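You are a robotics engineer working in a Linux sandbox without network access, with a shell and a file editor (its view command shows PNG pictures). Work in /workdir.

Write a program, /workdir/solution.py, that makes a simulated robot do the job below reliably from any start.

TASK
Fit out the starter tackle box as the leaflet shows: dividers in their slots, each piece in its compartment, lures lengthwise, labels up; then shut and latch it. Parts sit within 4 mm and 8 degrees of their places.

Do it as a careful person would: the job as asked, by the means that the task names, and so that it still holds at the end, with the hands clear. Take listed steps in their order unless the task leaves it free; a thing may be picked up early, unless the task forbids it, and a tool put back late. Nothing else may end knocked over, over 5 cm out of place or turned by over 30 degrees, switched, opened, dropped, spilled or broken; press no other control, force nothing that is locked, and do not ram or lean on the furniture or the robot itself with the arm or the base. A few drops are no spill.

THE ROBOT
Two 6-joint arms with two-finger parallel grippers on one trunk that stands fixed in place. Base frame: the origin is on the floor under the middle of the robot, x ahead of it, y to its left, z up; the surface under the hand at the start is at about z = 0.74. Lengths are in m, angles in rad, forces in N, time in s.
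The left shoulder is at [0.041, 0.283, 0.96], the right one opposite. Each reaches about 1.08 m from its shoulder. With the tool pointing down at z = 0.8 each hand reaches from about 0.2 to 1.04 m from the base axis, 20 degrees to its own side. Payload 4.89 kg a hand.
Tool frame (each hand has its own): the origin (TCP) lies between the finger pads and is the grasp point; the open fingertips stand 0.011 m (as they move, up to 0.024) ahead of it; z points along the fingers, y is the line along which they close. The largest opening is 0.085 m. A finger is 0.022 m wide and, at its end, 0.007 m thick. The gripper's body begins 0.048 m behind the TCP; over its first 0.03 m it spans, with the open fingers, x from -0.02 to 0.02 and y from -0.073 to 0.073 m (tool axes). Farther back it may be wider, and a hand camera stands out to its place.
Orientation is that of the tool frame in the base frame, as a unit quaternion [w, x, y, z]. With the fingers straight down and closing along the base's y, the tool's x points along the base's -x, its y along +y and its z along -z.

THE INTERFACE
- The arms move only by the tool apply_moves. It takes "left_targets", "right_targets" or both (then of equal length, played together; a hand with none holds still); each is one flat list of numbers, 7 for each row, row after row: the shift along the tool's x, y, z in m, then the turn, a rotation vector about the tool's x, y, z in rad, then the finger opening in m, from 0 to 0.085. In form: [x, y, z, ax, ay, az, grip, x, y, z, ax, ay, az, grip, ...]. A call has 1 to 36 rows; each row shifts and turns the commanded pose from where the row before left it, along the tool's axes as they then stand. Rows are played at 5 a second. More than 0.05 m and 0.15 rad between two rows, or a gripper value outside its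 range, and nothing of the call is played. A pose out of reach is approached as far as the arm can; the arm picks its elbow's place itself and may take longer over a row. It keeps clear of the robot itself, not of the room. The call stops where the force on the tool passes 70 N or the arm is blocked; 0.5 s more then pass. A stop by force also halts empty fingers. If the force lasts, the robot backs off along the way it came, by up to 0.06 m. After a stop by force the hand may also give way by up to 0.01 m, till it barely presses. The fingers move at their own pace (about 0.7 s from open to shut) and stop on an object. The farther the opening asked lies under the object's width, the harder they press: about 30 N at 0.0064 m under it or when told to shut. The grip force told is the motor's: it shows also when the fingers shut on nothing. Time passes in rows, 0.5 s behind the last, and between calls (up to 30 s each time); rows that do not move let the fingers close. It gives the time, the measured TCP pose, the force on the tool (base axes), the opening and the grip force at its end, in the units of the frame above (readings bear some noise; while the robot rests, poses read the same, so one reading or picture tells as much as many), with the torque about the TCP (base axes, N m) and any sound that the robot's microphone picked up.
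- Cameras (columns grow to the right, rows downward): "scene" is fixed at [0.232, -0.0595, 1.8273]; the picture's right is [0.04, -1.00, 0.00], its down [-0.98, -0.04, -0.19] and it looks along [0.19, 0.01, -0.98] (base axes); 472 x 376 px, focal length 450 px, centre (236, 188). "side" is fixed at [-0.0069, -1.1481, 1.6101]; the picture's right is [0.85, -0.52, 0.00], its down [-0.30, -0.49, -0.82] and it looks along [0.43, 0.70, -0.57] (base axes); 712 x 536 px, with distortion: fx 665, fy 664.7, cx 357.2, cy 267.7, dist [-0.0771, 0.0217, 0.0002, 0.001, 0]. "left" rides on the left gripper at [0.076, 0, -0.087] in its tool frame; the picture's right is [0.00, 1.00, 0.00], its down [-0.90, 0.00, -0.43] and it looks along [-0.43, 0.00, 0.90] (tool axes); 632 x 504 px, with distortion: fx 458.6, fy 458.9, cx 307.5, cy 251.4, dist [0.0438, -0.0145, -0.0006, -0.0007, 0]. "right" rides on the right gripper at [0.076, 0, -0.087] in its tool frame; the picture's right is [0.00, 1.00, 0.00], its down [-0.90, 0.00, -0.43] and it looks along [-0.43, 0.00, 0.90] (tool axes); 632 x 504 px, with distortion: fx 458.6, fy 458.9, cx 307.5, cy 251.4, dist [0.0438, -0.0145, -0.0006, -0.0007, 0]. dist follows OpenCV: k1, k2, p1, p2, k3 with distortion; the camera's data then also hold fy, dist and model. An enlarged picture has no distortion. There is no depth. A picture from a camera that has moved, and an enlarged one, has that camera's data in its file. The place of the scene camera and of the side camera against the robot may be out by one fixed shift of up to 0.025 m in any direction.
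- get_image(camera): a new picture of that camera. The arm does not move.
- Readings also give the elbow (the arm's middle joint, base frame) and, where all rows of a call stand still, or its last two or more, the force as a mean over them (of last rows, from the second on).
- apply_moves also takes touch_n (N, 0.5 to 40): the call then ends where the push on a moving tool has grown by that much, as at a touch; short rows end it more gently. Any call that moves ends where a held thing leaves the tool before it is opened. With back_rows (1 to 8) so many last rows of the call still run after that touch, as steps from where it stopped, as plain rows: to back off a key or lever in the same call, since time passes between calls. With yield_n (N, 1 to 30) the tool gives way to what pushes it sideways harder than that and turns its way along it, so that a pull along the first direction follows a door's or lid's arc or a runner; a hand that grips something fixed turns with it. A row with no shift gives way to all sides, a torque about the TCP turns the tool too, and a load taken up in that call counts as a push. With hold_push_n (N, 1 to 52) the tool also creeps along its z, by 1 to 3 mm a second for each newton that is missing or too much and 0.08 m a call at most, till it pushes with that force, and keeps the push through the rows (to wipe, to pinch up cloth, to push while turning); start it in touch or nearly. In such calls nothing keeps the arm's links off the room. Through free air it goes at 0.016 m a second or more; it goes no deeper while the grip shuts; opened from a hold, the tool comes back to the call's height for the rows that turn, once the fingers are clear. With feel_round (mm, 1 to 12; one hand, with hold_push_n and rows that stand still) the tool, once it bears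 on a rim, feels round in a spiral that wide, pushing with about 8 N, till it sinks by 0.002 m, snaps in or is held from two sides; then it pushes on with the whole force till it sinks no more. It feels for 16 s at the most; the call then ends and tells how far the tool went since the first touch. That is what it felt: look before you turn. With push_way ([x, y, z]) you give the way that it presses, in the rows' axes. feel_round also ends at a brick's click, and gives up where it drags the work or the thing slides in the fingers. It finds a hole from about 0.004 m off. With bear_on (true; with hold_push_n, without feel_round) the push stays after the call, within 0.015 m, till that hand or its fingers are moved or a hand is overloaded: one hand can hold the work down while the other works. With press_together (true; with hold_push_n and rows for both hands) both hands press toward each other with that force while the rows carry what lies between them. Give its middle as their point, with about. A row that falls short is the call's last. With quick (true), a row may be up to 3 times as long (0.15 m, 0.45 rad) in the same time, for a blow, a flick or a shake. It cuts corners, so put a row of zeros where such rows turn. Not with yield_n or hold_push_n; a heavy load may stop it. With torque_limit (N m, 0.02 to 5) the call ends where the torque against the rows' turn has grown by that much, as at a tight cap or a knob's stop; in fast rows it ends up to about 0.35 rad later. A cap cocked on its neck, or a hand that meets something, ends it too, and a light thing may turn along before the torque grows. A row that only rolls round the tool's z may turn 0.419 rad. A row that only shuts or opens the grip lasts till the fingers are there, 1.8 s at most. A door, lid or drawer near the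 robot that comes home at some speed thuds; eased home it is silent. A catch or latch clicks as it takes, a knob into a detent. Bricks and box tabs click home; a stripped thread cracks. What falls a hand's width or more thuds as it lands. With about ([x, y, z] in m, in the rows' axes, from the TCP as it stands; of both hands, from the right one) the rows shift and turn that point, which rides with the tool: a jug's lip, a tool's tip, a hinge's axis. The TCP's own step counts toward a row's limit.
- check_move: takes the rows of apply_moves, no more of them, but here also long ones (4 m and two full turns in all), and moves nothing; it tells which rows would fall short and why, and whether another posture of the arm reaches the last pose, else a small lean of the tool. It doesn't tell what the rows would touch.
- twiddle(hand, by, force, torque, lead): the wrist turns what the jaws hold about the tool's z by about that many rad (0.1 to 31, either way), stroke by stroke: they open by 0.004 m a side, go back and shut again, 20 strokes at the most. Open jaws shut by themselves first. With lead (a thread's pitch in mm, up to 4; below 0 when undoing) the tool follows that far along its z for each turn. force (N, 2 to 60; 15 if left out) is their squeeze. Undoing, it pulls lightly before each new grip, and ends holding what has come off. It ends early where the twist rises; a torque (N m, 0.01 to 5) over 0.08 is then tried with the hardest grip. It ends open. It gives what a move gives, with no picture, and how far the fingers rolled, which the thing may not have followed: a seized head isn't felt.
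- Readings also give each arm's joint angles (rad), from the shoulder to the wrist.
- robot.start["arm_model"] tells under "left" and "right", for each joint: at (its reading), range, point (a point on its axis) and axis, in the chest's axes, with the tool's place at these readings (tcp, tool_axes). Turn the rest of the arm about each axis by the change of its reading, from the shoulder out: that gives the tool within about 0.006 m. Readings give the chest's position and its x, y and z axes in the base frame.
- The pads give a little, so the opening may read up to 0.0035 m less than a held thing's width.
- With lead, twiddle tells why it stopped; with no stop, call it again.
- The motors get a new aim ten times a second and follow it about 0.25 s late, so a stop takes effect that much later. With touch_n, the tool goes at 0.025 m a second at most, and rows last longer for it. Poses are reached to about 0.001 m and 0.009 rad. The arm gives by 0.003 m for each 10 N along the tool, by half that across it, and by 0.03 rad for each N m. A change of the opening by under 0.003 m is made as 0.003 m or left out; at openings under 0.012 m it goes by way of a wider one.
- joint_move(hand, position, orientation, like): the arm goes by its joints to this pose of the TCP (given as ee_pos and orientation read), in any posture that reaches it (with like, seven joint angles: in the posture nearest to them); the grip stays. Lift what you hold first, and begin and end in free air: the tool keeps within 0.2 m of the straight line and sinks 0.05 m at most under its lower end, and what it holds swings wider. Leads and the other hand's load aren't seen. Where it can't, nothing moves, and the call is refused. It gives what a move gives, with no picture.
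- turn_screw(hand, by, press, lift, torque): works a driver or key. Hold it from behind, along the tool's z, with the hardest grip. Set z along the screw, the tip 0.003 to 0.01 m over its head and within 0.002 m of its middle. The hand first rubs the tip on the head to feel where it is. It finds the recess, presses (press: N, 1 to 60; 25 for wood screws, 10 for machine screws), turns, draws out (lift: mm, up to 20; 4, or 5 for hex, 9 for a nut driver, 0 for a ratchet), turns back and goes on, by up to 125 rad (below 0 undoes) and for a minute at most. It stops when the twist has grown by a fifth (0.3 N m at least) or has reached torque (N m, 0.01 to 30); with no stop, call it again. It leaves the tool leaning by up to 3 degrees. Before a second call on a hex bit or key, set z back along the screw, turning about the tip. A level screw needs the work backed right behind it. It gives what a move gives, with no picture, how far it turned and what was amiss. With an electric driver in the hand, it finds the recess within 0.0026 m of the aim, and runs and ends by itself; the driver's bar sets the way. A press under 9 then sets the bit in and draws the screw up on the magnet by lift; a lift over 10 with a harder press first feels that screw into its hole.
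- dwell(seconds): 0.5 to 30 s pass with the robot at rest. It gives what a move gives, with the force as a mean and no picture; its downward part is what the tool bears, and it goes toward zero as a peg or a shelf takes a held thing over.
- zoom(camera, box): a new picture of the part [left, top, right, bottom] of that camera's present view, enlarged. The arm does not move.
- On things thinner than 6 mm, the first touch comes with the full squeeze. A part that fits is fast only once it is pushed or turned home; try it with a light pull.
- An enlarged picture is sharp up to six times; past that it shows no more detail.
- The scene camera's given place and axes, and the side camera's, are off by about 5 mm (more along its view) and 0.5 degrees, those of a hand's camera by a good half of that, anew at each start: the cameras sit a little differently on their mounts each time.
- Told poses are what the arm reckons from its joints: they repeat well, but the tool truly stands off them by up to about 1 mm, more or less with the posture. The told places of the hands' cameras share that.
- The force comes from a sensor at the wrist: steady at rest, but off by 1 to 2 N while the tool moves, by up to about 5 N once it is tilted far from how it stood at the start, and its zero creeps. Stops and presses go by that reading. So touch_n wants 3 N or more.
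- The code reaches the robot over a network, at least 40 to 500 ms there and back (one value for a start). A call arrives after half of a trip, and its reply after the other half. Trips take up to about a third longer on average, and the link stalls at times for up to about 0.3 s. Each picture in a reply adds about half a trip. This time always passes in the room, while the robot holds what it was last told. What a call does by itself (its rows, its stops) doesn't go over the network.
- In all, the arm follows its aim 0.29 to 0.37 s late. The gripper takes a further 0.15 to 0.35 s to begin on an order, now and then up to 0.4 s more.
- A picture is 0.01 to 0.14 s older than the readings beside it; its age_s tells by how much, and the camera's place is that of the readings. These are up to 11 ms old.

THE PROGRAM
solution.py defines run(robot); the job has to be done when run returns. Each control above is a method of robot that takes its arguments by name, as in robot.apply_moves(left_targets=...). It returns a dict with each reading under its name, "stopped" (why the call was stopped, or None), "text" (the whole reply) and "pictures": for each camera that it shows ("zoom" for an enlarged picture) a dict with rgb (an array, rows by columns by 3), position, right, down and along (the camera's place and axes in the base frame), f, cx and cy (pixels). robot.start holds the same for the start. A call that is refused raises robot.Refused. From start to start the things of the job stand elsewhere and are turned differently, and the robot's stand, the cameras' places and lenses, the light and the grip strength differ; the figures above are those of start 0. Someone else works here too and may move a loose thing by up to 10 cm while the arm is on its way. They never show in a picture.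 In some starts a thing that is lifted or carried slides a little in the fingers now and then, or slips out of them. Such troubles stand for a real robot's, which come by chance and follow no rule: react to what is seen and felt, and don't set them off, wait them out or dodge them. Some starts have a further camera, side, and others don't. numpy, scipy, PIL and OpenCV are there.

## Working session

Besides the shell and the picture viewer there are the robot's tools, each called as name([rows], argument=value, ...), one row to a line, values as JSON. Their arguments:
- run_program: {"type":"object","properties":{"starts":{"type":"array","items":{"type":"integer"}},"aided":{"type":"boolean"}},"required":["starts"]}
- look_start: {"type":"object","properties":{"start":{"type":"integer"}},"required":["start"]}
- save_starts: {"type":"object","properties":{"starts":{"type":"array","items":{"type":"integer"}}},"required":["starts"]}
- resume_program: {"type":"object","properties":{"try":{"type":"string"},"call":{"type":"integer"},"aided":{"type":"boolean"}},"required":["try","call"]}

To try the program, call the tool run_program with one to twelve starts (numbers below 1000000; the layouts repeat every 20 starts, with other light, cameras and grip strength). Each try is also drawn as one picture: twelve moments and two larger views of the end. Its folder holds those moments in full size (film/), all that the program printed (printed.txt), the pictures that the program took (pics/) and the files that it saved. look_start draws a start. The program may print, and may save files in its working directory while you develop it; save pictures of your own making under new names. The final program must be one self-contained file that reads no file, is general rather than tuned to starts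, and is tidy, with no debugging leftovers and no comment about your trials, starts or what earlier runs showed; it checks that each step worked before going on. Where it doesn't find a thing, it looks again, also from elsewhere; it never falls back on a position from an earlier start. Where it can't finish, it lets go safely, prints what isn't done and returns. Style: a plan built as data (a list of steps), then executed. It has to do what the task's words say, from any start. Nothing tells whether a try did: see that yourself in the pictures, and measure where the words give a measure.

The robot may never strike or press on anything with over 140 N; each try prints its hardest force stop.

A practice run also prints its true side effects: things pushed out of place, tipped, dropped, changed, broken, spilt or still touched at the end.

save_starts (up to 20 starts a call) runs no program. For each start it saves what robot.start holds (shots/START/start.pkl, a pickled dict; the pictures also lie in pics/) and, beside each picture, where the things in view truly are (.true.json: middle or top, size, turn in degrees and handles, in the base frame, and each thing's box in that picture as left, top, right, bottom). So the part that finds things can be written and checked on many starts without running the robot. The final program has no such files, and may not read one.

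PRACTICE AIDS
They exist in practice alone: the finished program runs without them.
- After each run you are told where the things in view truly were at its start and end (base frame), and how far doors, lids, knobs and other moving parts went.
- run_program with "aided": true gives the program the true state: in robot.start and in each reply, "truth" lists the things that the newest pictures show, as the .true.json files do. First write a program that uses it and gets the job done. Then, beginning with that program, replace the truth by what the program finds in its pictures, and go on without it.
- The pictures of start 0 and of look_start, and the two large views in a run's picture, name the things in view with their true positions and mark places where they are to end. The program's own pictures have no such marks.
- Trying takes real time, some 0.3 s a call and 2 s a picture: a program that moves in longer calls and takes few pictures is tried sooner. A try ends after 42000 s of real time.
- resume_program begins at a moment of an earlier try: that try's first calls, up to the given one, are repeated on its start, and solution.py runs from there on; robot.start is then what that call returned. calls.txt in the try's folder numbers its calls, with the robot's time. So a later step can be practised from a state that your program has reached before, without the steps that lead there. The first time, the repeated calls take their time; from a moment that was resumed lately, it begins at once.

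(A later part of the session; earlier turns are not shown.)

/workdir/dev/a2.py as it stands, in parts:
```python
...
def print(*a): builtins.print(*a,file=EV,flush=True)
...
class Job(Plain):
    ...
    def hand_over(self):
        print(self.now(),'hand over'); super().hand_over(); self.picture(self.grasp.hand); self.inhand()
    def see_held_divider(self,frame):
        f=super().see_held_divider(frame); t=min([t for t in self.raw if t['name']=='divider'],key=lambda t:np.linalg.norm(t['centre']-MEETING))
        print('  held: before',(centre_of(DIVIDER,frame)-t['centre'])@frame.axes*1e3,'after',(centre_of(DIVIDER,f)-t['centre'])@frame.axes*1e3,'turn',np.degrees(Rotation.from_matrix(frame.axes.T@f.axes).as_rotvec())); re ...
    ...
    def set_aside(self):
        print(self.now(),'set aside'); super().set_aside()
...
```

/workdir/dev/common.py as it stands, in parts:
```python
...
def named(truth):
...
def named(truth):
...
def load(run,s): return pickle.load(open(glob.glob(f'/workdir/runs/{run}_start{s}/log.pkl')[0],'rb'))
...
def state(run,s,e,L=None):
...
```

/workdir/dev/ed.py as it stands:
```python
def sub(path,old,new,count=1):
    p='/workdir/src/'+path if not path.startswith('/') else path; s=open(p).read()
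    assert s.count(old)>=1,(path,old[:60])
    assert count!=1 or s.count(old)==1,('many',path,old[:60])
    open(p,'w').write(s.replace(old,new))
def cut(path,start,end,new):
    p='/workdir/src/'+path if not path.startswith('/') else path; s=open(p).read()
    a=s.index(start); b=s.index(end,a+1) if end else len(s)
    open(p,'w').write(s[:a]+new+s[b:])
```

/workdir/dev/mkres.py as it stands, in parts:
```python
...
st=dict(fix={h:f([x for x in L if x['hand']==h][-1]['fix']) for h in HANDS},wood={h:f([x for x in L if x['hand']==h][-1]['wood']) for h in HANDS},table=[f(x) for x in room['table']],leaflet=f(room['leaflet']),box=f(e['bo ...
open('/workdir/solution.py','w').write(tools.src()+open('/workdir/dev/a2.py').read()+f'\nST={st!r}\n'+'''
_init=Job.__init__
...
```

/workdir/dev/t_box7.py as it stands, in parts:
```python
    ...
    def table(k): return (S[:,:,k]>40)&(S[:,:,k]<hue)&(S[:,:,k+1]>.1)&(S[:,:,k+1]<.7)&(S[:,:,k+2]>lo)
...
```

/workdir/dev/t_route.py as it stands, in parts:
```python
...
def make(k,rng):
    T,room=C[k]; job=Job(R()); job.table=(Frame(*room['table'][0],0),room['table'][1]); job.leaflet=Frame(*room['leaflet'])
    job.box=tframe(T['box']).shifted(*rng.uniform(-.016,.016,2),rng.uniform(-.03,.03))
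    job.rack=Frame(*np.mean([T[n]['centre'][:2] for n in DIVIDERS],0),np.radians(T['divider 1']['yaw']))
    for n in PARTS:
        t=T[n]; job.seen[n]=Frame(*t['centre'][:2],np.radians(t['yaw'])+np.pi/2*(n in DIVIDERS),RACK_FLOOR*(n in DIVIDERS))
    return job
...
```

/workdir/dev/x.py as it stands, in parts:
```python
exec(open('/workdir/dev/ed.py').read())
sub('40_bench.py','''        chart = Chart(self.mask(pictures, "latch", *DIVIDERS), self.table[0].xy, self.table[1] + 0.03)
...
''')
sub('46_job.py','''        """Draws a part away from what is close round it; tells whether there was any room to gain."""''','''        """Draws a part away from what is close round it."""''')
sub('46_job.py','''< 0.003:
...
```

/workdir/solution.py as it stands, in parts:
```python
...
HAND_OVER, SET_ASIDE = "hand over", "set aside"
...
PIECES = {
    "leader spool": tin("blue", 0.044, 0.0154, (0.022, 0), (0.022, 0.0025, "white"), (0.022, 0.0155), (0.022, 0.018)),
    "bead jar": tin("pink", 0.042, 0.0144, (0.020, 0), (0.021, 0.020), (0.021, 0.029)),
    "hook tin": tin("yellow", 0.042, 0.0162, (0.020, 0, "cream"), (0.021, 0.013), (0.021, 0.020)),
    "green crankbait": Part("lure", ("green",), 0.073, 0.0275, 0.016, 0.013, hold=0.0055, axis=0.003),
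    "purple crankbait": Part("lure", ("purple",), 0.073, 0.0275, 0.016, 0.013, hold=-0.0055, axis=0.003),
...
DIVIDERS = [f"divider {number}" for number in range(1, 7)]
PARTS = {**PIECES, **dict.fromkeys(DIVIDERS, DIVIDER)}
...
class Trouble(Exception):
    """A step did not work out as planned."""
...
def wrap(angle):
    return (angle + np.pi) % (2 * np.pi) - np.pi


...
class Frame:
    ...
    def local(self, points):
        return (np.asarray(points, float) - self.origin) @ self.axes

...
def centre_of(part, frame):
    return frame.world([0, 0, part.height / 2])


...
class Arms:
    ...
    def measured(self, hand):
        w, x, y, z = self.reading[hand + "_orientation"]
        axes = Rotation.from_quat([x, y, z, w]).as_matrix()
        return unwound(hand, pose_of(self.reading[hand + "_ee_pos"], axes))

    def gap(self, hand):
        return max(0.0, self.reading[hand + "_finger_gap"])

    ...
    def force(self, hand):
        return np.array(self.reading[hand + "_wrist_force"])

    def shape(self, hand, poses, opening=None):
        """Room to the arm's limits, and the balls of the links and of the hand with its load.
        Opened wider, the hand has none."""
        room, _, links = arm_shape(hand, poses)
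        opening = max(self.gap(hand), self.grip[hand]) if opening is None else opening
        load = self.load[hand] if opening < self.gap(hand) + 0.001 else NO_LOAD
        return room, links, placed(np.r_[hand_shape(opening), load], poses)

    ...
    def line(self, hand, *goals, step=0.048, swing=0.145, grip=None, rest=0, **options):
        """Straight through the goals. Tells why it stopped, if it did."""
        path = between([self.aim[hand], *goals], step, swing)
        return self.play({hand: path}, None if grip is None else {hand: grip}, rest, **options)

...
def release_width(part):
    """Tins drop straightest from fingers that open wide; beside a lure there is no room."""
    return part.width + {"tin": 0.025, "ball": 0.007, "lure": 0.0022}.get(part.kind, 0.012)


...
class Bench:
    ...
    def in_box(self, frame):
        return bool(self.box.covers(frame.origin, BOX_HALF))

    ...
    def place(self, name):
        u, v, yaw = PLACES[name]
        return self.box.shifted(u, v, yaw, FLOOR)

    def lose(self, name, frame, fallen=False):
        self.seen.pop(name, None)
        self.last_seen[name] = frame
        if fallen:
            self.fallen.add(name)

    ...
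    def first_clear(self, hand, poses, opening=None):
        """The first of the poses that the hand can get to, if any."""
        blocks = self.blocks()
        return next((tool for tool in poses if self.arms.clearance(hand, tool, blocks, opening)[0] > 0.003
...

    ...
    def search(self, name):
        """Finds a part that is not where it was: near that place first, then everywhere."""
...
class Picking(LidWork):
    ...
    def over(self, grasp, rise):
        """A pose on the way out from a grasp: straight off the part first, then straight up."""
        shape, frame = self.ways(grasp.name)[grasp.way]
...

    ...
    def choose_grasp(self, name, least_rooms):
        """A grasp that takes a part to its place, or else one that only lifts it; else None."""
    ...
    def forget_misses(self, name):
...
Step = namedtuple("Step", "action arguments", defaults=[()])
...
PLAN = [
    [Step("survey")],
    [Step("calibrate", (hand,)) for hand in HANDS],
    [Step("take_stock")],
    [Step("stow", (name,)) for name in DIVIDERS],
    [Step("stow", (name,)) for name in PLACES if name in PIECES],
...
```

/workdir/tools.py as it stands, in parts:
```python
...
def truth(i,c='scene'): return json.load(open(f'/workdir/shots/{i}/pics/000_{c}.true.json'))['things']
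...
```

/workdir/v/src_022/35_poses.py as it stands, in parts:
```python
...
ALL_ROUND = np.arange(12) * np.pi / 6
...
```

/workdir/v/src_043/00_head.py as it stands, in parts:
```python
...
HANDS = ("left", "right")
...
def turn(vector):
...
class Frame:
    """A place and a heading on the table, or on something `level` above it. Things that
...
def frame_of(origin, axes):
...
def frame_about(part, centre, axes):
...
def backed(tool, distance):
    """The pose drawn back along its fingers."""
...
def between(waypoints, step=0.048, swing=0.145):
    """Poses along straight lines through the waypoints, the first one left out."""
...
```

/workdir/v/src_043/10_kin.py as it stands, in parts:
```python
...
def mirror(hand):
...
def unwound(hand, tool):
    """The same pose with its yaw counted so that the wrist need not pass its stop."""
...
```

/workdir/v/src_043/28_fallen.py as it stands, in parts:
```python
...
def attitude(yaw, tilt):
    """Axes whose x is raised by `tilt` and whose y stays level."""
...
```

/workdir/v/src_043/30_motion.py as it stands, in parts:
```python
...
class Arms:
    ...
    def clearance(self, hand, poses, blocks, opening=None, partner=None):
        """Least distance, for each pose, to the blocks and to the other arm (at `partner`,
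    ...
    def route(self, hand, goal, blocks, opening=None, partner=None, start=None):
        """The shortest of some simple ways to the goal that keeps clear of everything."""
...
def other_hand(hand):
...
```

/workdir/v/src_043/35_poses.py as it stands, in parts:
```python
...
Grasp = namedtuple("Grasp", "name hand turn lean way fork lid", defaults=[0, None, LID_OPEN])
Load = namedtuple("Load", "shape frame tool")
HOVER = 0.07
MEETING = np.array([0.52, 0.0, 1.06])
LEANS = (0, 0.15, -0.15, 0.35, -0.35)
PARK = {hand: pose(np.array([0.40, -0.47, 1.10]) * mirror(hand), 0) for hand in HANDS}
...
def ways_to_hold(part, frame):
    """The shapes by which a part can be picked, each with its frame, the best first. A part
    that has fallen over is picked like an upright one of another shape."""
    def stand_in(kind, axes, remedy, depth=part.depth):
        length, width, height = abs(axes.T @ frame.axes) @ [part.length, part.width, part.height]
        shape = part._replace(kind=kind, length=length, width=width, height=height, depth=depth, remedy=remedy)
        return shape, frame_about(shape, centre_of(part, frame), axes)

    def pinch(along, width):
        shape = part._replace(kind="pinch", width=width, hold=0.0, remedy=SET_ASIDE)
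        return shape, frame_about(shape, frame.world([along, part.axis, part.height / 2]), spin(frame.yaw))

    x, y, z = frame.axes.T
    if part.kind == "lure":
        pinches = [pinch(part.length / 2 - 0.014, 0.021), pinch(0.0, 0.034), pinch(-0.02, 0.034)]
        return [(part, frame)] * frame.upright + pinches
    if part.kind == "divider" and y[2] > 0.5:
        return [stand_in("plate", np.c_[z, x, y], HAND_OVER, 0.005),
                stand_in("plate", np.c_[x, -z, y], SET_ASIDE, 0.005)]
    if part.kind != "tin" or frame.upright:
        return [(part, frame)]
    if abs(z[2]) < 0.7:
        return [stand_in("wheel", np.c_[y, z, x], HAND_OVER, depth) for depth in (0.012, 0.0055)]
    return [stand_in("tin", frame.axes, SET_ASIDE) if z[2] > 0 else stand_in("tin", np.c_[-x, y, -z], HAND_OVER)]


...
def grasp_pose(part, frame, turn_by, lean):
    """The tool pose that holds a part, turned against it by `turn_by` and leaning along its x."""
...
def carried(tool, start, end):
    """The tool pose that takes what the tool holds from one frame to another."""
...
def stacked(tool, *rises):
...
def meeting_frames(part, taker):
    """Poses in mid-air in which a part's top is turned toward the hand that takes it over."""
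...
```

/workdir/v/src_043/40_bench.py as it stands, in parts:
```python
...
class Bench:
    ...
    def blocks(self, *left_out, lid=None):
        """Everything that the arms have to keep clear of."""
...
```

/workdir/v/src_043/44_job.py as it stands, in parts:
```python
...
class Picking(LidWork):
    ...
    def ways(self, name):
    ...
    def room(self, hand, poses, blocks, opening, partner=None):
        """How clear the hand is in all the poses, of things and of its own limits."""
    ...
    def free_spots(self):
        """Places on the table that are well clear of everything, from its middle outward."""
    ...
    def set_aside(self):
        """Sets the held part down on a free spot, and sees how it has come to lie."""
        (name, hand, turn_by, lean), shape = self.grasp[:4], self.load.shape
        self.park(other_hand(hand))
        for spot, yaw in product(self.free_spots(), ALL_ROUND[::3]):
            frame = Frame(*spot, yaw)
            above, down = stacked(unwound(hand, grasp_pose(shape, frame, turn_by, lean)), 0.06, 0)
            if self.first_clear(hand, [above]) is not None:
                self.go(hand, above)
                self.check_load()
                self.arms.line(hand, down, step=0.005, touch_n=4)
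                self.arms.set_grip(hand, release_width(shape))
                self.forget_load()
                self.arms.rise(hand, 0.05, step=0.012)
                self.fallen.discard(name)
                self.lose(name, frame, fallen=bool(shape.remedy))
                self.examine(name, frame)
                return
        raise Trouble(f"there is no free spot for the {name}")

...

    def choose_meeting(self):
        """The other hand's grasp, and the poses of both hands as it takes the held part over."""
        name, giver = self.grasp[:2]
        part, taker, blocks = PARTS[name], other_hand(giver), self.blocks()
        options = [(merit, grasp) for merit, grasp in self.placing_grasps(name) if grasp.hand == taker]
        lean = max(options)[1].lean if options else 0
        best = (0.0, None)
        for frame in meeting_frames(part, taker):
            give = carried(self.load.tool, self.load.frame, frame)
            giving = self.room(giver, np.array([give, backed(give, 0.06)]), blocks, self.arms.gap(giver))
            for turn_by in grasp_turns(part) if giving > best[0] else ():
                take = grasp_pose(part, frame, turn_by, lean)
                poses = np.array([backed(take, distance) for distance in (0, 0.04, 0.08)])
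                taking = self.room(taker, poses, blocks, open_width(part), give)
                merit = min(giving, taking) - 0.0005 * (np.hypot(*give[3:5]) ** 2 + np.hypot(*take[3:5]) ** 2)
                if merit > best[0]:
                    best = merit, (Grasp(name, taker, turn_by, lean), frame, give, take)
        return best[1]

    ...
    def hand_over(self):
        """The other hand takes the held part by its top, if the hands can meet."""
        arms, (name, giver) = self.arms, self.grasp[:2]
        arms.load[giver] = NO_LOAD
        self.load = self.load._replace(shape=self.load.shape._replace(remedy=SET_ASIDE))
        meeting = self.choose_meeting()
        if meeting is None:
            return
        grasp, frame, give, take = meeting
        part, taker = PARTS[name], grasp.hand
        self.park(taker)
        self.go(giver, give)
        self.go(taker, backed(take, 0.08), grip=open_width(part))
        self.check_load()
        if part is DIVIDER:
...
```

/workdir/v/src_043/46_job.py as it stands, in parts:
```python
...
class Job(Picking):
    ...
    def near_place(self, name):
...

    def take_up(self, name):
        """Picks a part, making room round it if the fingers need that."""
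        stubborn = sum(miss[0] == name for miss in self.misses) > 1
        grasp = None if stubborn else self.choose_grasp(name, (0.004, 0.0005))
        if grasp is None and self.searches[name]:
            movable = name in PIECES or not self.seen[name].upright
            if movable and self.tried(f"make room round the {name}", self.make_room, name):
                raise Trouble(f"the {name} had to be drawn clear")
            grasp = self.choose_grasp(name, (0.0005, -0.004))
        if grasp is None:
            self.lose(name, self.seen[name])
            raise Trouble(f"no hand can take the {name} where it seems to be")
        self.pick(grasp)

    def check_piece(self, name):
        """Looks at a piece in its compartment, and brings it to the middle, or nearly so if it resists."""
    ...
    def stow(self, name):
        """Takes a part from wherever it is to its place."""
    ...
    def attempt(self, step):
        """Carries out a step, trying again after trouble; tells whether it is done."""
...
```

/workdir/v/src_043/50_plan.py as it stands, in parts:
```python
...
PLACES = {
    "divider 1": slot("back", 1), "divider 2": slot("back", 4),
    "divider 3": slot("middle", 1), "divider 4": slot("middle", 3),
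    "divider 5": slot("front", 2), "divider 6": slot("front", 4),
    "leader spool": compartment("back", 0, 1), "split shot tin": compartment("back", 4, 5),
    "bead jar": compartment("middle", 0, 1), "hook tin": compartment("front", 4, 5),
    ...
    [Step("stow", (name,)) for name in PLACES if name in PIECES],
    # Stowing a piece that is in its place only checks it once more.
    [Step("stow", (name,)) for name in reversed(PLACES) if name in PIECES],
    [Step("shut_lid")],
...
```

```bash
cd /workdir && cat > dev/r314.py <<'EOF'
class Job(Job):
    def rig(self):
        for n in [*DIVIDERS,'leader spool']: self.seen[n]=self.place(n); self.last_seen[n]=self.place(n)
        self.lose('split shot tin',self.place('split shot tin'),fallen=True)
    def take_hold(self,grasp,shape):
        arms,hand,down=self.arms,grasp.hand,self.over(grasp,0); line=arms.line; t=self.truth.get(grasp.name)
        print('   hold',shape.kind,shape.remedy,'turn',grasp.turn,'yaw in box %.0f'%np.degrees(wrap(down[5]-self.box.yaw)),'opening %.1f'%(arms.grip[hand]*1e3),'aim',self.box.local(down[:3])*1e3,'true',t and (self.box.local(t['centre'])*1e3,t['tilt']))
        def spy(*a,**k):
            r=line(*a,**k); print('    ',str(r)[:40],'over %.1f gap %.1f'%((arms.measured(hand)-down)[2]*1e3,arms.gap(hand)*1e3),arms.force(hand)); return r
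        arms.line=spy
        try: return super().take_hold(grasp,shape)
        finally: del arms.line
PLAN[:]=PLAN[:3]+[[Step('rig')],[Step('stow',('split shot tin',))]]
TRIES,ROUNDS=5,1
EOF
cat src/*.py dev/a2.py dev/r314.py > solution.py
```

```text
(no output)
```

resume_program(try="043_start314", call=260, aided=true)

```text
start 314: the program ran to its end; ended at 891 s after 119 calls; force stops 0; side effects: none; picture: runs/044_start314/film.png
truly, at the start (base frame, m): starter tackle box middle [0.554, -0.03, 0.76], turned -13.0 degrees; divider middle [0.611, 0.336, 0.762], turned -75.0 degrees; divider middle [0.62, 0.304, 0.762], turned -75.0 degrees; divider middle [0.629, 0.271, 0.762], turned -75.0 degrees; divider middle [0.638, 0.238, 0.762], turned -75.0 degrees; divider middle [0.646, 0.205, 0.762], turned -75.0 degrees; divider middle [0.655, 0.172, 0.762], turned -75.0 degrees; leader spool middle [0.44, 0.144, 0.749], turned 33.0 degrees; popper middle [0.485, -0.296, 0.749], turned 61.0 degrees; split shot tin middle [0.537, 0.477, 0.75], turned 57.0 degrees; bead jar middle [0.428, 0.351, 0.754], turned 40.0 degrees; bobber middle [0.555, -0.31, 0.756], turned -76.0 degrees; crankbait middle [0.749, -0.253, 0.748], turned -81.0 degrees; crankbait middle [0.457, -0.444, 0.748], turned -141.0 degrees; cannonball sinker middle [0.398, -0.208, 0.753], turned -40.0 degrees; hook tin middle [0.513, 0.292, 0.75], turned 41.0 degrees
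truly, at the end (base frame, m): starter tackle box middle [0.554, -0.039, 0.76], turned -12.0 degrees; divider middle [0.513, 0.033, 0.761], turned -12.0 degrees; divider middle [0.62, 0.009, 0.761], turned -12.0 degrees; divider middle [0.5, -0.028, 0.761], turned -12.0 degrees; divider middle [0.571, -0.043, 0.761], turned -12.0 degrees; divider middle [0.524, -0.094, 0.761], turned -12.0 degrees; divider middle [0.595, -0.11, 0.761], turned -12.0 degrees; leader spool middle [0.486, 0.038, 0.753], turned -41.0 degrees; popper middle [0.485, -0.296, 0.749], turned 61.0 degrees; split shot tin middle [0.65, 0.003, 0.754], turned 22.0 degrees; bead jar middle [0.428, 0.351, 0.754], turned 40.0 degrees; bobber middle [0.555, -0.31, 0.756], turned -76.0 degrees; crankbait middle [0.749, -0.253, 0.748], turned -81.0 degrees; crankbait middle [0.457, -0.444, 0.748], turned -141.0 degrees; cannonball sinker middle [0.398, -0.208, 0.753], turned -40.0 degrees; hook tin middle [0.513, 0.292, 0.75], turned 41.0 degrees
```

```bash
cd /workdir && cut -c1-210 runs/044_start314/events.txt | head -60
```

```text
495 > survey
507 > calibrate left
535 > calibrate right
558 > take stock
  seen 15 rack [1016.  575.] bar None
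558 > rig
558 > stow split shot tin
  593 all split shot tin [-0.8  0.6  0. ] tilt 180 true 180 box [82.5 67.5 14. ] tin
  593 drag split shot tin [ 2.3 -6.6  0. ] 0
  631 touch 1.6
  634 STOP stopped in row 3 (right hand): the held thing left the tool; the commanded pose is now the measured one
stow split shot tin: the split shot tin had to be drawn clear
  657 all split shot tin [-1.9 -1.7  0. ] tilt 180 true 180 box [82.2 59.2 14. ] tin
  657 drag split shot tin [3.  1.3 0. ] 0
  696 touch 1.6
stow split shot tin: the split shot tin had to be drawn clear
  716 all split shot tin [-0.1  1.3  0. ] tilt 180 true 180 box [85.6 63.1 14. ] tin
make room round the split shot tin: there is none to gain
  716 pick left tin 0 lean 0  room -1.8
   hold tin hand over turn 2.6179938779914944 yaw in box 42 opening 46.0 aim [85.6 63.1 39.9] true (array([85.9, 61.8, 14. ]), 180)
     stopped in row 3 (left hand): the force  over 21.4 gap 46.4 [-0.6  0.4  1.3]
stow split shot tin: the fingers missed the split shot tin
  779 all split shot tin [-0.1 -0.3  0. ] tilt 180 true 180 box [85.7 61.3 14. ] tin
make room round the split shot tin: there is none to gain
  779 pick left tin 0 lean 0  room -0.8
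   hold tin hand over turn 1.0471975511965976 yaw in box 145 opening 46.0 aim [85.7 61.3 39.9] true (array([85.7, 61.7, 14. ]), 180)
     stopped in row 3 (left hand): the force  over 21.6 gap 46.4 [-0.5  0.8  1.5]
stow split shot tin: the fingers missed the split shot tin
  842 all split shot tin [0.  0.1 0. ] tilt 180 true 180 box [85.2 61.6 14. ] tin
make room round the split shot tin: there is none to gain
  842 pick left tin 0 lean 0  room -2.3
   hold tin hand over turn 5.759586531581287 yaw in box 149 opening 46.0 aim [85.2 61.6 39.9] true (array([85.2, 61.5, 14. ]), 180)
     stopped in row 3 (left hand): the force  over 21.3 gap 46.4 [-1.   0.2  2.1]
stow split shot tin: the fingers missed the split shot tin
  RESULT split shot tin [2.5 0. ] yaw 34 tilt 180 boxerr [-0.2 -0.4]
Not done: stow split shot tin
```

```bash
cd /workdir && sed -n 64,99p src/35_poses.py && cat > /tmp/e.py <<'EOF'
exec(open('/workdir/dev/ed.py').read())
sub('35_poses.py','''    if part.kind != "tin" or frame.upright:
        return [(part, frame)]
''','''    if part.kind == "divider" and frame.upright:
        return [(part, frame), stand_in("divider", frame.axes, SET_ASIDE, 0.005)]
    if part.kind != "tin" or frame.upright:
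        return [(part, frame)]
''')
sub('46_job.py','''    def take_up(self, name):
''','''    def missing_dividers(self):
        return [name for name in DIVIDERS if not (name in self.seen and self.near_place(name))]

    def restore_dividers(self):
        for name in self.missing_dividers():
            self.stow(name)

    def take_out(self, name):
        """Takes a part out of the box and sets it on the table."""
        if self.grasp is None:
            if name not in self.seen:
                self.search(name)
            if not self.in_box(self.seen[name]):
                return
            self.take_up(name)
        if self.load.shape.remedy == HAND_OVER:
            self.hand_over()
        self.set_aside()

    def dig_out(self, name):
        """Gets a piece out of a compartment that leaves the fingers no room, by taking the
        nearest divider of its channel out for that while."""
        spot = self.box.local(centre_of(PARTS[name], self.seen[name]))[:2]
        divider = min(DIVIDERS, key=lambda other: np.linalg.norm((spot - PLACES[other][:2]) * [1, 4]))
        self.forget_misses(name)
        if self.attempt(Step("take_out", (divider,))):
            self.attempt(Step("take_out", (name,)))
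        self.attempt(Step("restore_dividers"))

    def take_up(self, name):
''')
sub('46_job.py','''            grasp = self.choose_grasp(name, (0.0005, -0.004))
        if grasp is None:
''','''            grasp = self.choose_grasp(name, (0.0005, -0.004))
            boxed_in = name in PIECES and self.in_box(self.seen[name]) and not self.missing_dividers()
            if boxed_in and (stubborn or grasp is None):
                self.dig_out(name)
                raise Trouble(f"a divider had to come out for the {name}")
        if grasp is None:
''')
sub('50_plan.py','''    # Stowing a piece that is in its place only checks it once more.
''','''    [Step("restore_dividers")],
    # Stowing a piece that is in its place only checks it once more.
''')
EOF
python3 /tmp/e.py && python3 dev/lint.py && sed -i 's/TRIES,ROUNDS=5,1/ROUNDS=1/' dev/r314.py && cat src/*.py dev/a2.py dev/r314.py > solution.py
```

```text
def grasp_turns(part):
    return ALL_ROUND if part.kind in ("tin", "ball") else (0, np.pi)


def grasp_pose(part, frame, turn_by, lean):
    """The tool pose that holds a part, turned against it by `turn_by` and leaning along its x."""
    axes = frame.axes @ tool_axes(pose([0, 0, 0], turn_by, lean * unit(turn_by)))
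    return backed(pose_of(frame.world([part.hold, 0, tip_height(part, lean)]), axes), finger_tip(part.width))


def place_turns(part, turn_by, lean):
    """The turns against its place with which a part can be put there. Beside a lure the
    fingers must not lean toward the ribs."""
    if part.kind == "lure":
        toward_head = lean * np.cos(turn_by)
        return [turn_by] if (toward_head * part.hold >= 0 if part.hold else abs(lean) < 0.17) else []
    return {"tin": ALL_ROUND, "ball": (-np.pi / 2, np.pi / 2), "divider": (0, np.pi)}[part.kind]


def drop_height(part, lean):
    """How far over the box's floor the fingers have to let a part go."""
    return RIM + 0.0015 + 0.011 * abs(lean) - FLOOR - tip_height(part) if part.kind == "tin" else 0.0


def load_shape(part, frame, tool):
    """Balls in the tool frame that cover a held part."""
    half = np.array([part.length, part.width, part.height]) / 2
    radius = {"tin": 0.012, "divider": 0.0065}.get(part.kind, half[2])
    reach = np.maximum(half - 0.7 * radius, 0) * [1, 1, part.kind == "divider"]
    points = half * UP + list(product(*(np.unique(np.linspace(-1, 1, count) * size)
                                        for count, size in zip((7, 3, 4), reach))))
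    return np.c_[(frame.world(points) - tool[:3]) @ tool_axes(tool), np.full(len(points), radius)]


def carried(tool, start, end):
unused []
no attr set()
long [] lines 2595
```

resume_program(try="043_start314", call=260, aided=true)

```text
start 314: the program ran to its end; ended at 1376 s after 288 calls; force stops 0; side effects: none; picture: runs/045_start314/film.png
truly, at the start (base frame, m): starter tackle box middle [0.554, -0.03, 0.76], turned -13.0 degrees; divider middle [0.611, 0.336, 0.762], turned -75.0 degrees; divider middle [0.62, 0.304, 0.762], turned -75.0 degrees; divider middle [0.629, 0.271, 0.762], turned -75.0 degrees; divider middle [0.638, 0.238, 0.762], turned -75.0 degrees; divider middle [0.646, 0.205, 0.762], turned -75.0 degrees; divider middle [0.655, 0.172, 0.762], turned -75.0 degrees; leader spool middle [0.44, 0.144, 0.749], turned 33.0 degrees; popper middle [0.485, -0.296, 0.749], turned 61.0 degrees; split shot tin middle [0.537, 0.477, 0.75], turned 57.0 degrees; bead jar middle [0.428, 0.351, 0.754], turned 40.0 degrees; bobber middle [0.555, -0.31, 0.756], turned -76.0 degrees; crankbait middle [0.749, -0.253, 0.748], turned -81.0 degrees; crankbait middle [0.457, -0.444, 0.748], turned -141.0 degrees; cannonball sinker middle [0.398, -0.208, 0.753], turned -40.0 degrees; hook tin middle [0.513, 0.292, 0.75], turned 41.0 degrees
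truly, at the end (base frame, m): starter tackle box middle [0.557, -0.037, 0.76], turned -16.0 degrees; divider middle [0.52, 0.036, 0.761], turned -16.0 degrees; divider middle [0.626, 0.007, 0.761], turned -16.0 degrees; divider middle [0.504, -0.021, 0.761], turned -16.0 degrees; divider middle [0.574, -0.042, 0.761], turned -16.0 degrees; divider middle [0.523, -0.091, 0.761], turned -16.0 degrees; divider middle [0.593, -0.11, 0.761], turned -16.0 degrees; leader spool middle [0.493, 0.045, 0.753], turned -45.0 degrees; popper middle [0.485, -0.296, 0.749], turned 61.0 degrees; split shot tin middle [0.412, 0.136, 0.75], turned 87.0 degrees; bead jar middle [0.428, 0.351, 0.754], turned 40.0 degrees; bobber middle [0.555, -0.31, 0.756], turned -76.0 degrees; crankbait middle [0.749, -0.253, 0.748], turned -81.0 degrees; crankbait middle [0.457, -0.444, 0.748], turned -141.0 degrees; cannonball sinker middle [0.398, -0.208, 0.753], turned -40.0 degrees; hook tin middle [0.513, 0.292, 0.75], turned 41.0 degrees
```

```bash
cd /workdir && cut -c1-190 runs/045_start314/events.txt | tail -n +7 | head -90
```

```text
557 > stow split shot tin
  588 all split shot tin [-0.6  0.4  0. ] tilt 180 true 180 box [83.  67.4 14. ] tin
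  588 drag split shot tin [ 2.2 -6.2  0. ] 0
  626 touch 1.4
stow split shot tin: the split shot tin had to be drawn clear
  653 all split shot tin [-0.5  0.8  0. ] tilt 180 true 180 box [85.6 61.4 14. ] tin
make room round the split shot tin: there is none to gain
  653 pick left tin 0 lean 0  room -2.5
   hold tin hand over turn 2.6179938779914944 yaw in box 45 opening 46.0 aim [85.6 61.4 39.9] true (array([86.2, 60.8, 14. ]), 180)
     stopped in row 3 (left hand): the force  over 21.6 gap 46.4 [-0.8  0.9  0.9]
stow split shot tin: the fingers missed the split shot tin
  715 all split shot tin [-0.2 -0.4  0. ] tilt 180 true 180 box [85.7 60.2 14. ] tin
make room round the split shot tin: there is none to gain
  715 pick left tin 0 lean 0  room -1.6
   hold tin hand over turn 5.759586531581287 yaw in box 139 opening 46.0 aim [85.7 60.2 39.9] true (array([85.8, 60.7, 14. ]), 180)
     stopped in row 3 (left hand): the force  over 21.6 gap 46.4 [-0.6  0.   1. ]
stow split shot tin: the fingers missed the split shot tin
  776 all split shot tin [-1.2 -1.5  0. ] tilt 180 true 180 box [84.8 59.  14. ] tin
make room round the split shot tin: there is none to gain
776 > take out divider 2
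  776 pick left divider 0 lean 0  room 2.0
   hold divider None turn 0 yaw in box 90 opening 18.0 aim [54.7 61.  47.7] true (array([54.9, 61.3, 21. ]), 0)
     stopped in row 5 (left hand): the force  over 0.4 gap 18.0 [-0.6  0.1  0.8]
     None over 0.4 gap 2.3 [-0.3  0.1  0.5]
  817 STOP stopped in row 4 (left hand): the held thing left the tool; the commanded pose is now the measured one
take out divider 2: the divider 2 has not come along
  837 ALLERR divider 2 [-0.6 -1.2  5.4] tilt 3 true 0 box [54.5 60.1 26.4] divider
  837 pick left divider 0 lean 0  room 7.0
   hold divider None turn 0 yaw in box 89 opening 18.0 aim [54.7 61.7 52.5] true (array([54.8, 61.4, 21. ]), 0)
     None over 0.1 gap 17.7 [-0.8  0.5  0.3]
     None over 0.1 gap 2.3 [-0.5  0.2  0.4]
  854 STOP stopped in row 4 (left hand): the held thing left the tool; the commanded pose is now the measured one
take out divider 2: the divider 2 has not come along
  874 ALLERR divider 2 [-1.  -2.3  5.7] tilt 3 true 0 box [54.9 58.9 26.7] divider
  874 pick left divider 0 lean 0  room 7.1
   hold divider None turn 0 yaw in box 90 opening 18.0 aim [55.4 60.2 52.9] true (array([55.4, 61.4, 21. ]), 0)
     None over -0.1 gap 18.0 [-0.6  0.2  0.6]
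     None over -0.1 gap 2.3 [-0.1  0.2  0.7]
  892 set aside
  915 all divider 2 [ 0.  -0.1 -1. ] tilt 0 true 0 box [-172.1  142.8   16. ] divider
915 > take out split shot tin
  915 drag split shot tin [-6.6  2.4  0. ] 0
  950 touch 0.3
take out split shot tin: the split shot tin had to be drawn clear
  974 all split shot tin [-0.1  0.7  0. ] tilt 180 true 180 box [73.3 62.6 14. ] tin
  974 pick left tin 0 lean 0  room 5.2
   hold tin hand over turn 0.0 yaw in box -60 opening 46.0 aim [73.3 62.6 39.9] true (array([73.5, 62. , 14. ]), 180)
     None over 0.1 gap 46.1 [-0.8  0.4  0.6]
     None over 0.1 gap 42.0 [-0.7  0.7  0.7]
  1008 hand over
  inhand [-0.6  0.2 25.8] tilt 180 tool 0
  1008 set aside
  1034 all split shot tin [-0.1 -1.3  0. ] tilt 180 true 180 box [-194.1  227.3   10. ] tin
  RESULT split shot tin [-276.4  167.7] yaw 107 tilt 180 boxerr [ 0.2 -0.2]
1034 > restore dividers
  1034 pick left divider 0 lean -0.15  room 16.1
   hold divider None turn 0 yaw in box 12 opening 18.0 aim [-175.   141.2   42. ] true (array([-171.8,  142.4,   17. ]), 0)
     None over 0.4 gap 18.3 [-1.3  0.   1.2]
     None over 0.4 gap 2.3 [-1.4  0.   1.3]
  1088 touch 0.3
  1092 BOX True 2.5 shows_in_slot
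stow split shot tin: a divider had to come out for the split shot tin
  1092 pick left tin 0 lean 0  room 20.0
   hold tin hand over turn 1.0471975511965976 yaw in box -42 opening 58.0 aim [-198.2  227.2   35.9] true (array([-198.4,  228.5,   10. ]), 180)
     None over -1.5 gap 58.0 [-0.8  0.5  0.5]
     None over -1.3 gap 41.2 [-0.8  0.3  0.9]
  1106 hand over
  inhand [ 1.4  0.2 24.4] tilt 180 tool 0
  1106 set aside
  1130 all split shot tin [-0.2 -0.8  0. ] tilt 180 true 180 box [-177.8  140.    10. ] tin
stow split shot tin: the split shot tin has to be taken up anew
  1130 pick right tin 0 lean 0  room 18.7
   hold tin hand over turn 3.665191429188092 yaw in box 159 opening 58.0 aim [-177.8  140.    35.9] true (array([-177.7,  140.9,   10. ]), 180)
     None over 0.2 gap 58.3 [-0.1  0.3  1.5]
     None over 0.4 gap 41.5 [0.3 0.5 1.6]
  1173 hand over
stow split shot tin: no clear way for the right hand
  1186 set aside
  1217 all split shot tin [0.2 0.1 0. ] tilt 180 true 180 box [-178.7  141.7   10. ] tin
stow split shot tin: the split shot tin has to be taken up anew
  1217 pick left tin 0 lean 0  room 18.1
   hold tin hand over turn 1.0471975511965976 yaw in box -25 opening 58.0 aim [-178.7  141.7   35.9] true (array([-178.9,  141.6,   10. ]), 180)
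     None over 0.9 gap 58.0 [-0.9  0.5  0.6]
     None over 1.0 gap 41.2 [-1.2  0.3  1. ]
  1262 hand over
  inhand [ 2.4  0.3 27.1] tilt 180 tool 0
  1262 set aside
  1285 all split shot tin [-0.6 -1.1  0. ] tilt 180 true 180 box [-176.9  138.9   10. ] tin
stow split shot tin: the split shot tin has to be taken up anew
  1285 pick left tin 0 lean 0  room 12.4
```

```bash
cd /workdir && cut -c1-190 runs/045_start314/events.txt | tail -n +97; sed -n 101,118p src/35_poses.py; cat > /tmp/t.py <<'EOF'
exec(open('/workdir/dev/common.py').read())
L=load('045',314); e=[x for x in L if 1030<x['time']<1040][-1]; job=state('045',314,e); name='split shot tin'
job.seen[name]=frame_of(*[x for x in L if 1090<x['time']<1110 and name in x['seen']][0]['seen'][name]) if name not in job.seen and any(1090<x['time']<1110 and name in x['seen'] for x in L) else frame_about(PARTS[name],np.array([.41,.2,.75]),attitude(1.,np.pi))
print(job.seen[name].axes,job.box.xy,job.box.yaw)
for hand in HANDS:
  for tb in ALL_ROUND[:6:2]:
    g=Grasp(name,hand,tb,0); shape,_=job.ways(name)[0]; job.grasp=g; job.load=Load(shape,job.seen[name],job.over(g,0)); job.arms.reading=dict(job.arms.reading); job.arms.reading[hand+'_finger_gap']=.041
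    m=job.choose_meeting(); print(hand,'%.1f'%tb,m and (m[2],m[3]))
EOF
OMP_NUM_THREADS=1 python3 /tmp/t.py
```

```text
   hold tin hand over turn 0.5235987755982988 yaw in box -40 opening 58.0 aim [-176.9  138.9   35.9] true (array([-176.5,  140.1,   10. ]), 180)
     None over 1.6 gap 58.0 [-0.6  0.3  0.1]
     None over 1.8 gap 41.2 [-0.9  0.4  0.3]
  1324 hand over
  inhand [ 1.7  0.1 27.3] tilt 180 tool 0
  1324 set aside
  1348 all split shot tin [ 0.2 -0.9  0. ] tilt 180 true 180 box [-177.3  140.    10. ] tin
stow split shot tin: the split shot tin has to be taken up anew
Not done: stow split shot tin
def carried(tool, start, end):
    """The tool pose that takes what the tool holds from one frame to another."""
    return pose_of(end.world(start.local(tool[:3])), end.axes @ start.axes.T @ tool_axes(tool))


def stacked(tool, *rises):
    return np.array([moved(tool, [0, 0, rise]) for rise in rises])


def meeting_frames(part, taker):
    """Poses in mid-air in which a part's top is turned toward the hand that takes it over."""
    side = -mirror(taker)[1] * np.pi / 2
    for tilt, way, yaw in product((0.6, 0.8, 1.0, 1.5), (0, 0.4, -0.4), ALL_ROUND):
        axes = tool_axes(pose([0, 0, 0], yaw, tilt * unit(side + way))) * [-1, 1, -1]
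        yield frame_about(part, MEETING, axes)


def fingertip_pose(point, yaw, lean):
[[ 0.41  0.91  0.  ]
 [ 0.91 -0.41  0.  ]
 [ 0.    0.   -1.  ]] [ 0.55 -0.04] -0.2107253456255234
left 0.0 None
left 1.0 None
left 2.1 None
right 0.0 (array([ 0.52, -0.02,  1.05,  2.14, -0.  ,  3.14]), array([ 0.52,  0.02,  1.07, -1.  ,  0.  ,  0.  ]))
right 1.0 (array([ 0.52, -0.02,  1.05,  2.14, -0.  , -2.09]), array([ 0.52,  0.02,  1.07, -1.  ,  0.  ,  0.  ]))
right 2.1 (array([ 0.52, -0.02,  1.05,  2.14, -0.  , -1.05]), array([ 0.52,  0.02,  1.07, -1.  ,  0.  ,  0.  ]))
```

```bash
cd /workdir && cat > dev/t_meet.py <<'EOF'
import sys; __name__='no'; exec(open('/workdir/dev/t_route.py').read())
PTS=eval(sys.argv[2])
for k in sorted(C)[int(sys.argv[1])::2]:
    job=make(k,np.random.default_rng(k)); A=job.arms; A.reading=dict(A.reading); out=[]
    for P in PTS:
        MEETING=np.array(P); row=''
        for name,tilt in (('hook tin',np.pi),('bead jar',np.pi/2)):
            for hand in HANDS:
                keep=job.seen.pop(name); part=PARTS[name]; f=frame_about(part,np.r_[.45,-.3*mirror(hand)[1],.76],attitude(1.,tilt)); job.seen[name]=f
                g=Grasp(name,hand,0.,0); shape,_=job.ways(name)[0]; job.grasp=g; job.load=Load(shape,f,job.over(g,0)); job.seen.pop(name); o=other_hand(hand)
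                A.reading[hand+'_finger_gap']=A.grip[hand]=shape.width; A.reading[o+'_finger_gap']=A.grip[o]=.085; A.aim={h:PARK[h].copy() for h in HANDS}
                m=job.choose_meeting(); B=job.blocks()
                if m is None: row+='-'
                else:
                    r1=A.route(hand,m[2],B); A.aim[hand]=unwound(hand,m[2]); r2=A.route(o,backed(m[3],.08),B)
                    A.aim[o]=unwound(o,m[3]); A.aim[hand]=backed(A.aim[hand],.06); r3=A.route(hand,PARK[hand],B); A.aim[hand]=PARK[hand].copy(); r4=A.route(o,PARK[o],B)
                    row+='+' if r1 and r2 and r3 and r4 else str([bool(x) for x in (r1,r2,r3,r4)].index(False)+1)
                job.seen[name]=keep
        out.append(row)
    print('%2d'%k,*out,flush=True)
EOF
export OMP_NUM_THREADS=1; P="[(.52,0,1.06),(.52,0,1.14),(.52,0,1.22),(.44,0,1.14),(.6,0,1.14)]"; time (python3 dev/t_meet.py 0 "$P" > /tmp/r0.txt &  python3 dev/t_meet.py 1 "$P" > /tmp/r1.txt; wait); sort -n /tmp/r0.txt /tmp/r1.txt
```

```text
Still running in the background as job /tmp/bash_jobs.1000/fceffa8657d3 (pid 3538).
```

```bash
cd /workdir; cat /tmp/bash_jobs.1000/fceffa8657d3/rc 2>/dev/null; pgrep -fa t_meet | head -3; sort -n /tmp/r0.txt /tmp/r1.txt
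```

```text
 0 1-++ 1+++ 11++ 11++ 1-++
 1 -1++ -1++ 11++ +1++ -1++
 2 1-++ 1-++ 11++ 1-++ 1+++
 3 1+++ 1+++ 11++ 11++ 1-++
 4 1-++ 1-++ 11++ 1-++ 1-++
 5 +1++ +1++ 11++ 11++ 11++
 6 -1++ +1++ 11++ -1++ +1++
 7 +1++ 11++ 11++ 11++ +1++
 8 11++ 11++ 11++ 11++ 11++
 9 11++ 11++ 11++ 11++ 11++
10 1-++ 1+++ 11++ 1+++ 1+++
11 11++ 11++ 11++ 11++ 11++
12 11++ 11++ 11++ 11++ 11++
```

```bash
cd /workdir && kill -- -$(cat /tmp/bash_jobs.1000/fceffa8657d3/pid) 2>/dev/null; grep -n MEETING src/*.py dev/a2.py | cut -c1-120; cat > /tmp/e.py <<'EOF'
exec(open('/workdir/dev/ed.py').read())
sub('35_poses.py','MEETING = np.array([0.52, 0.0, 1.06])\n','MEETINGS = np.array([[0.52, 0.0, 1.06], [0.52, 0.0, 1.14], [0.52, 0.0, 1.22], [0.44, 0.0, 1.18]])\n')
sub('35_poses.py','def meeting_frames(part, taker):','def meeting_frames(part, taker, point):')
sub('35_poses.py','product((0.6, 0.8, 1.0, 1.5), (0, 0.4, -0.4), ALL_ROUND)','product((0.6, 0.8, 1.0, 1.5), (0, 0.4, -0.4, 0.7, -0.7), ALL_ROUND)')
sub('35_poses.py','frame_about(part, MEETING, axes)','frame_about(part, point, axes)')
sub('44_job.py','''    def choose_meeting(self):
        """The other hand's grasp, and the poses of both hands as it takes the held part over."""
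''','''    def choose_meeting(self, point):
        """The other hand's grasp, and the poses of both hands as it takes the held part over at a point."""
''')
sub('44_job.py','''        best = (0.0, None)
        for frame in meeting_frames(part, taker):
            give = carried(self.load.tool, self.load.frame, frame)
            giving = self.room(giver, np.array([give, backed(give, 0.06)]), blocks, self.arms.gap(giver))
''','''        best = (0.004, None)
        for frame in meeting_frames(part, taker, point):
            give = unwound(giver, carried(self.load.tool, self.load.frame, frame))
            poses = between([PARK[giver], give, backed(give, 0.06)], 0.03, 0.1)
            giving = self.room(giver, poses, blocks, self.arms.gap(giver))
''')
sub('44_job.py','''        meeting = self.choose_meeting()
''','''        meeting = next(filter(None, map(self.choose_meeting, MEETINGS)), None)
''')
sub('/workdir/dev/a2.py','-MEETING)','-frame.origin)')
sub('/workdir/dev/t_meet.py','MEETING=np.array(P); ','')
sub('/workdir/dev/t_meet.py','job.choose_meeting()','job.choose_meeting(np.array(P))')
EOF
python3 /tmp/e.py && python3 dev/lint.py; export OMP_NUM_THREADS=1; P="[(.52,0,1.06),(.52,0,1.14),(.52,0,1.22),(.44,0,1.18)]"; (timeout 540 python3 dev/t_meet.py 0 "$P" > /tmp/r0.txt &  timeout 540 python3 dev/t_meet.py 1 "$P" > /tmp/r1.txt; wait); sort -n /tmp/r0.txt /tmp/r1.txt
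```

```text
src/35_poses.py:8:MEETING = np.array([0.52, 0.0, 1.06])
src/35_poses.py:115:        yield frame_about(part, MEETING, axes)
dev/a2.py:55:        f=super().see_held_divider(frame); t=min([t for t in self.raw if t['name']=='divider'],key=lambda t
unused []
no attr set()
long [] lines 2596
 0 ++++ ++++ ++++ ++++
 1 ++++ ++++ ++++ ++++
 2 ++++ ++++ ++++ ++++
 3 ++++ ++++ ++++ ++++
 4 ++++ ++++ ++++ ++++
 5 ++++ ++++ ++++ ++++
 6 ++++ ++++ ++++ ++++
 7 ++++ ++++ ++++ ++++
 8 ++++ ++++ ++++ ++++
 9 ++++ ++++ ++++ ++++
10 ++++ ++++ ++++ ++++
11 ++++ ++++ ++++ ++++
```

```bash
cd /workdir && cat > /tmp/e.py <<'EOF'
exec(open('/workdir/dev/ed.py').read())
sub('35_poses.py','[[0.52, 0.0, 1.06], [0.52, 0.0, 1.14], [0.52, 0.0, 1.22], [0.44, 0.0, 1.18]]','[[0.52, 0.0, 1.06], [0.50, 0.0, 1.18]]')
sub('/workdir/dev/t_meet.py',"(('hook tin',np.pi),('bead jar',np.pi/2))","(('leader spool',np.pi),('bead jar',np.pi/2),('divider 1',0))")
sub('/workdir/dev/t_meet.py',"attitude(1.,tilt))","attitude(1.,tilt)@turn([np.pi/2*(tilt==0),0,0]))")
EOF
python3 /tmp/e.py; export OMP_NUM_THREADS=1; cat > /tmp/t.py <<'EOF'
exec(open('/workdir/dev/common.py').read())
last=None
for e in load('045',314):
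    T=named(e['truth'])
    if 'box' in T:
        v=(*T['box']['centre'][:2],T['box']['yaw'])
        if v!=last: print('%.0f'%e['time'],e['name'],v)
        last=v
EOF
python3 /tmp/t.py; P="[(.52,0,1.06)]"; (timeout 540 python3 dev/t_meet.py 0 "$P" > /tmp/r0.txt &  timeout 540 python3 dev/t_meet.py 1 "$P" > /tmp/r1.txt; wait); sort -n /tmp/r0.txt /tmp/r1.txt | tr '\n' ' '
```

```text
500 views_of_table (0.554, -0.039, -12.0)
857 look_at_box (0.553, -0.039, -12.0)
904 examine_all_round (0.553, -0.038, -12.0)
1092 shows_in_slot (0.555, -0.04, -13.0)
1119 examine_all_round (0.556, -0.04, -13.0)
1207 examine_all_round (0.557, -0.037, -16.0)
 0 ++++++  1 ++++++  2 ++++++  3 ++++++  4 ++++++  5 ++++++  6 ++++++  7 ++++++  8 ++++++  9 ++++++ 10 ++++++ 11 ++++++ 12 ++++++ 13 ++++++ 14 ++++++ 15 ++++++ 16 ++++++ 17 ++++++ 18 ++++++ 19 ++++++ 
```

```bash
cd /workdir && cat > /tmp/t.py <<'EOF'
exec(open('/workdir/dev/common.py').read())
L=load('045',314); e=[x for x in L if 1119<x['time']<1131][-1]; job=state('045',314,e); name='split shot tin'; job.seen.pop(name,None); A=job.arms
shape=PARTS[name]._replace(remedy=SET_ASIDE); spot=job.free_spots()[0]; print(job.box.local(np.r_[spot,.74])*1e3)
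for hand,tb in (('right',3.665),('left',1.047),('left',.5236)):
  for yaw in ALL_ROUND[::3]:
    above,down=stacked(unwound(hand,grasp_pose(shape,Frame(*spot,yaw),tb,0)),.06,0)
    print(hand,'%.1f'%yaw,'above %.0f down %.0f opened %.0f'%tuple(1e3*A.clearance(hand,p,job.blocks('table'),o)[0] for p,o in((above,.042),(down,.042),(down,.067))))
EOF
OMP_NUM_THREADS=1 python3 /tmp/t.py
```

```text
[-177.18  143.03    0.  ]
right 0.0 above 4 down -24 opened -24
right 1.6 above 19 down 8 opened 7
right 3.1 above 28 down 2 opened 2
right 4.7 above 19 down 8 opened 7
left 0.0 above 27 down 5 opened 0
left 1.6 above -141 down -141 opened -141
left 3.1 above 14 down 5 opened 0
left 4.7 above 35 down 12 opened 12
left 0.0 above 28 down 2 opened 2
left 1.6 above 19 down 8 opened 7
left 3.1 above 4 down -24 opened -24
left 4.7 above 19 down 8 opened 7
```

```bash
cd /workdir && cat > /tmp/e.py <<'EOF'
exec(open('/workdir/dev/ed.py').read())
sub('44_job.py','''            above, down = stacked(unwound(hand, grasp_pose(shape, frame, turn_by, lean)), 0.06, 0)
            if self.first_clear(hand, [above]) is not None:
''','''            above, _, down = poses = stacked(unwound(hand, grasp_pose(shape, frame, turn_by, lean)), 0.06, 0.03, 0)
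            room = self.room(hand, poses, self.blocks("table"), release_width(shape))
            if room > 0.015 and self.first_clear(hand, [above]) is not None:
''')
EOF
python3 /tmp/e.py; python3 dev/lint.py; sed -i '/def take_hold/,/finally/d; /^PLAN/d; /^ROUNDS/d' dev/r314.py; cat >> dev/r314.py <<'EOF'
    def misplace(self,name,where):
        own=PLACES[name]; PLACES[name]=PLACES[where]
        try: self.stow(name)
        finally: PLACES[name]=own
PLAN[:]=PLAN[:3]+[[Step('rig')],[Step('stow',('split shot tin',)),Step('stow',('sinker',)),Step('misplace',('bead jar','hook tin')),Step('stow',('bead jar',))]]+PLAN[4:]
EOF
cat src/*.py dev/a2.py dev/r314.py > solution.py; cp -r src v/src_046
```

```text
unused []
no attr set()
long [] lines 2597
```

resume_program(try="043_start314", call=260, aided=true)

```text
start 314: the program ran to its end; ended at 2395 s after 759 calls; force stops 0; side effects: none; picture: runs/046_start314/film.png
truly, at the start (base frame, m): starter tackle box middle [0.554, -0.03, 0.76], turned -13.0 degrees; divider middle [0.611, 0.336, 0.762], turned -75.0 degrees; divider middle [0.62, 0.304, 0.762], turned -75.0 degrees; divider middle [0.629, 0.271, 0.762], turned -75.0 degrees; divider middle [0.638, 0.238, 0.762], turned -75.0 degrees; divider middle [0.646, 0.205, 0.762], turned -75.0 degrees; divider middle [0.655, 0.172, 0.762], turned -75.0 degrees; leader spool middle [0.44, 0.144, 0.749], turned 33.0 degrees; popper middle [0.485, -0.296, 0.749], turned 61.0 degrees; split shot tin middle [0.537, 0.477, 0.75], turned 57.0 degrees; bead jar middle [0.428, 0.351, 0.754], turned 40.0 degrees; bobber middle [0.555, -0.31, 0.756], turned -76.0 degrees; crankbait middle [0.749, -0.253, 0.748], turned -81.0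 degrees; crankbait middle [0.457, -0.444, 0.748], turned -141.0 degrees; cannonball sinker middle [0.398, -0.208, 0.753], turned -40.0 degrees; hook tin middle [0.513, 0.292, 0.75], turned 41.0 degrees
truly, at the end (base frame, m): starter tackle box middle [0.554, -0.042, 0.76], turned -12.0 degrees; divider middle [0.513, 0.029, 0.761], turned -12.0 degrees; divider middle [0.621, 0.006, 0.761], turned 168.0 degrees; divider middle [0.5, -0.031, 0.761], turned -12.0 degrees; divider middle [0.571, -0.046, 0.761], turned -12.0 degrees; divider middle [0.523, -0.098, 0.761], turned -12.0 degrees; divider middle [0.595, -0.113, 0.761], turned -12.0 degrees; leader spool middle [0.485, 0.035, 0.753], turned -41.0 degrees; popper middle [0.567, 0.017, 0.753], turned -13.0 degrees; split shot tin middle [0.648, -0.001, 0.754], turned 170.0 degrees; bead jar middle [0.474, -0.024, 0.758], turned 122.0 degrees; bobber middle [0.536, -0.037, 0.76], turned 36.0 degrees; crankbait middle [0.616, -0.057, 0.752], turned -12.0 degrees; crankbait middle [0.478, -0.088, 0.752], turned -12.0 degrees; cannonball sinker middle [0.558, -0.105, 0.757], turned 40.0 degrees; hook tin middle [0.621, -0.119, 0.754], turned 30.0 degrees
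```

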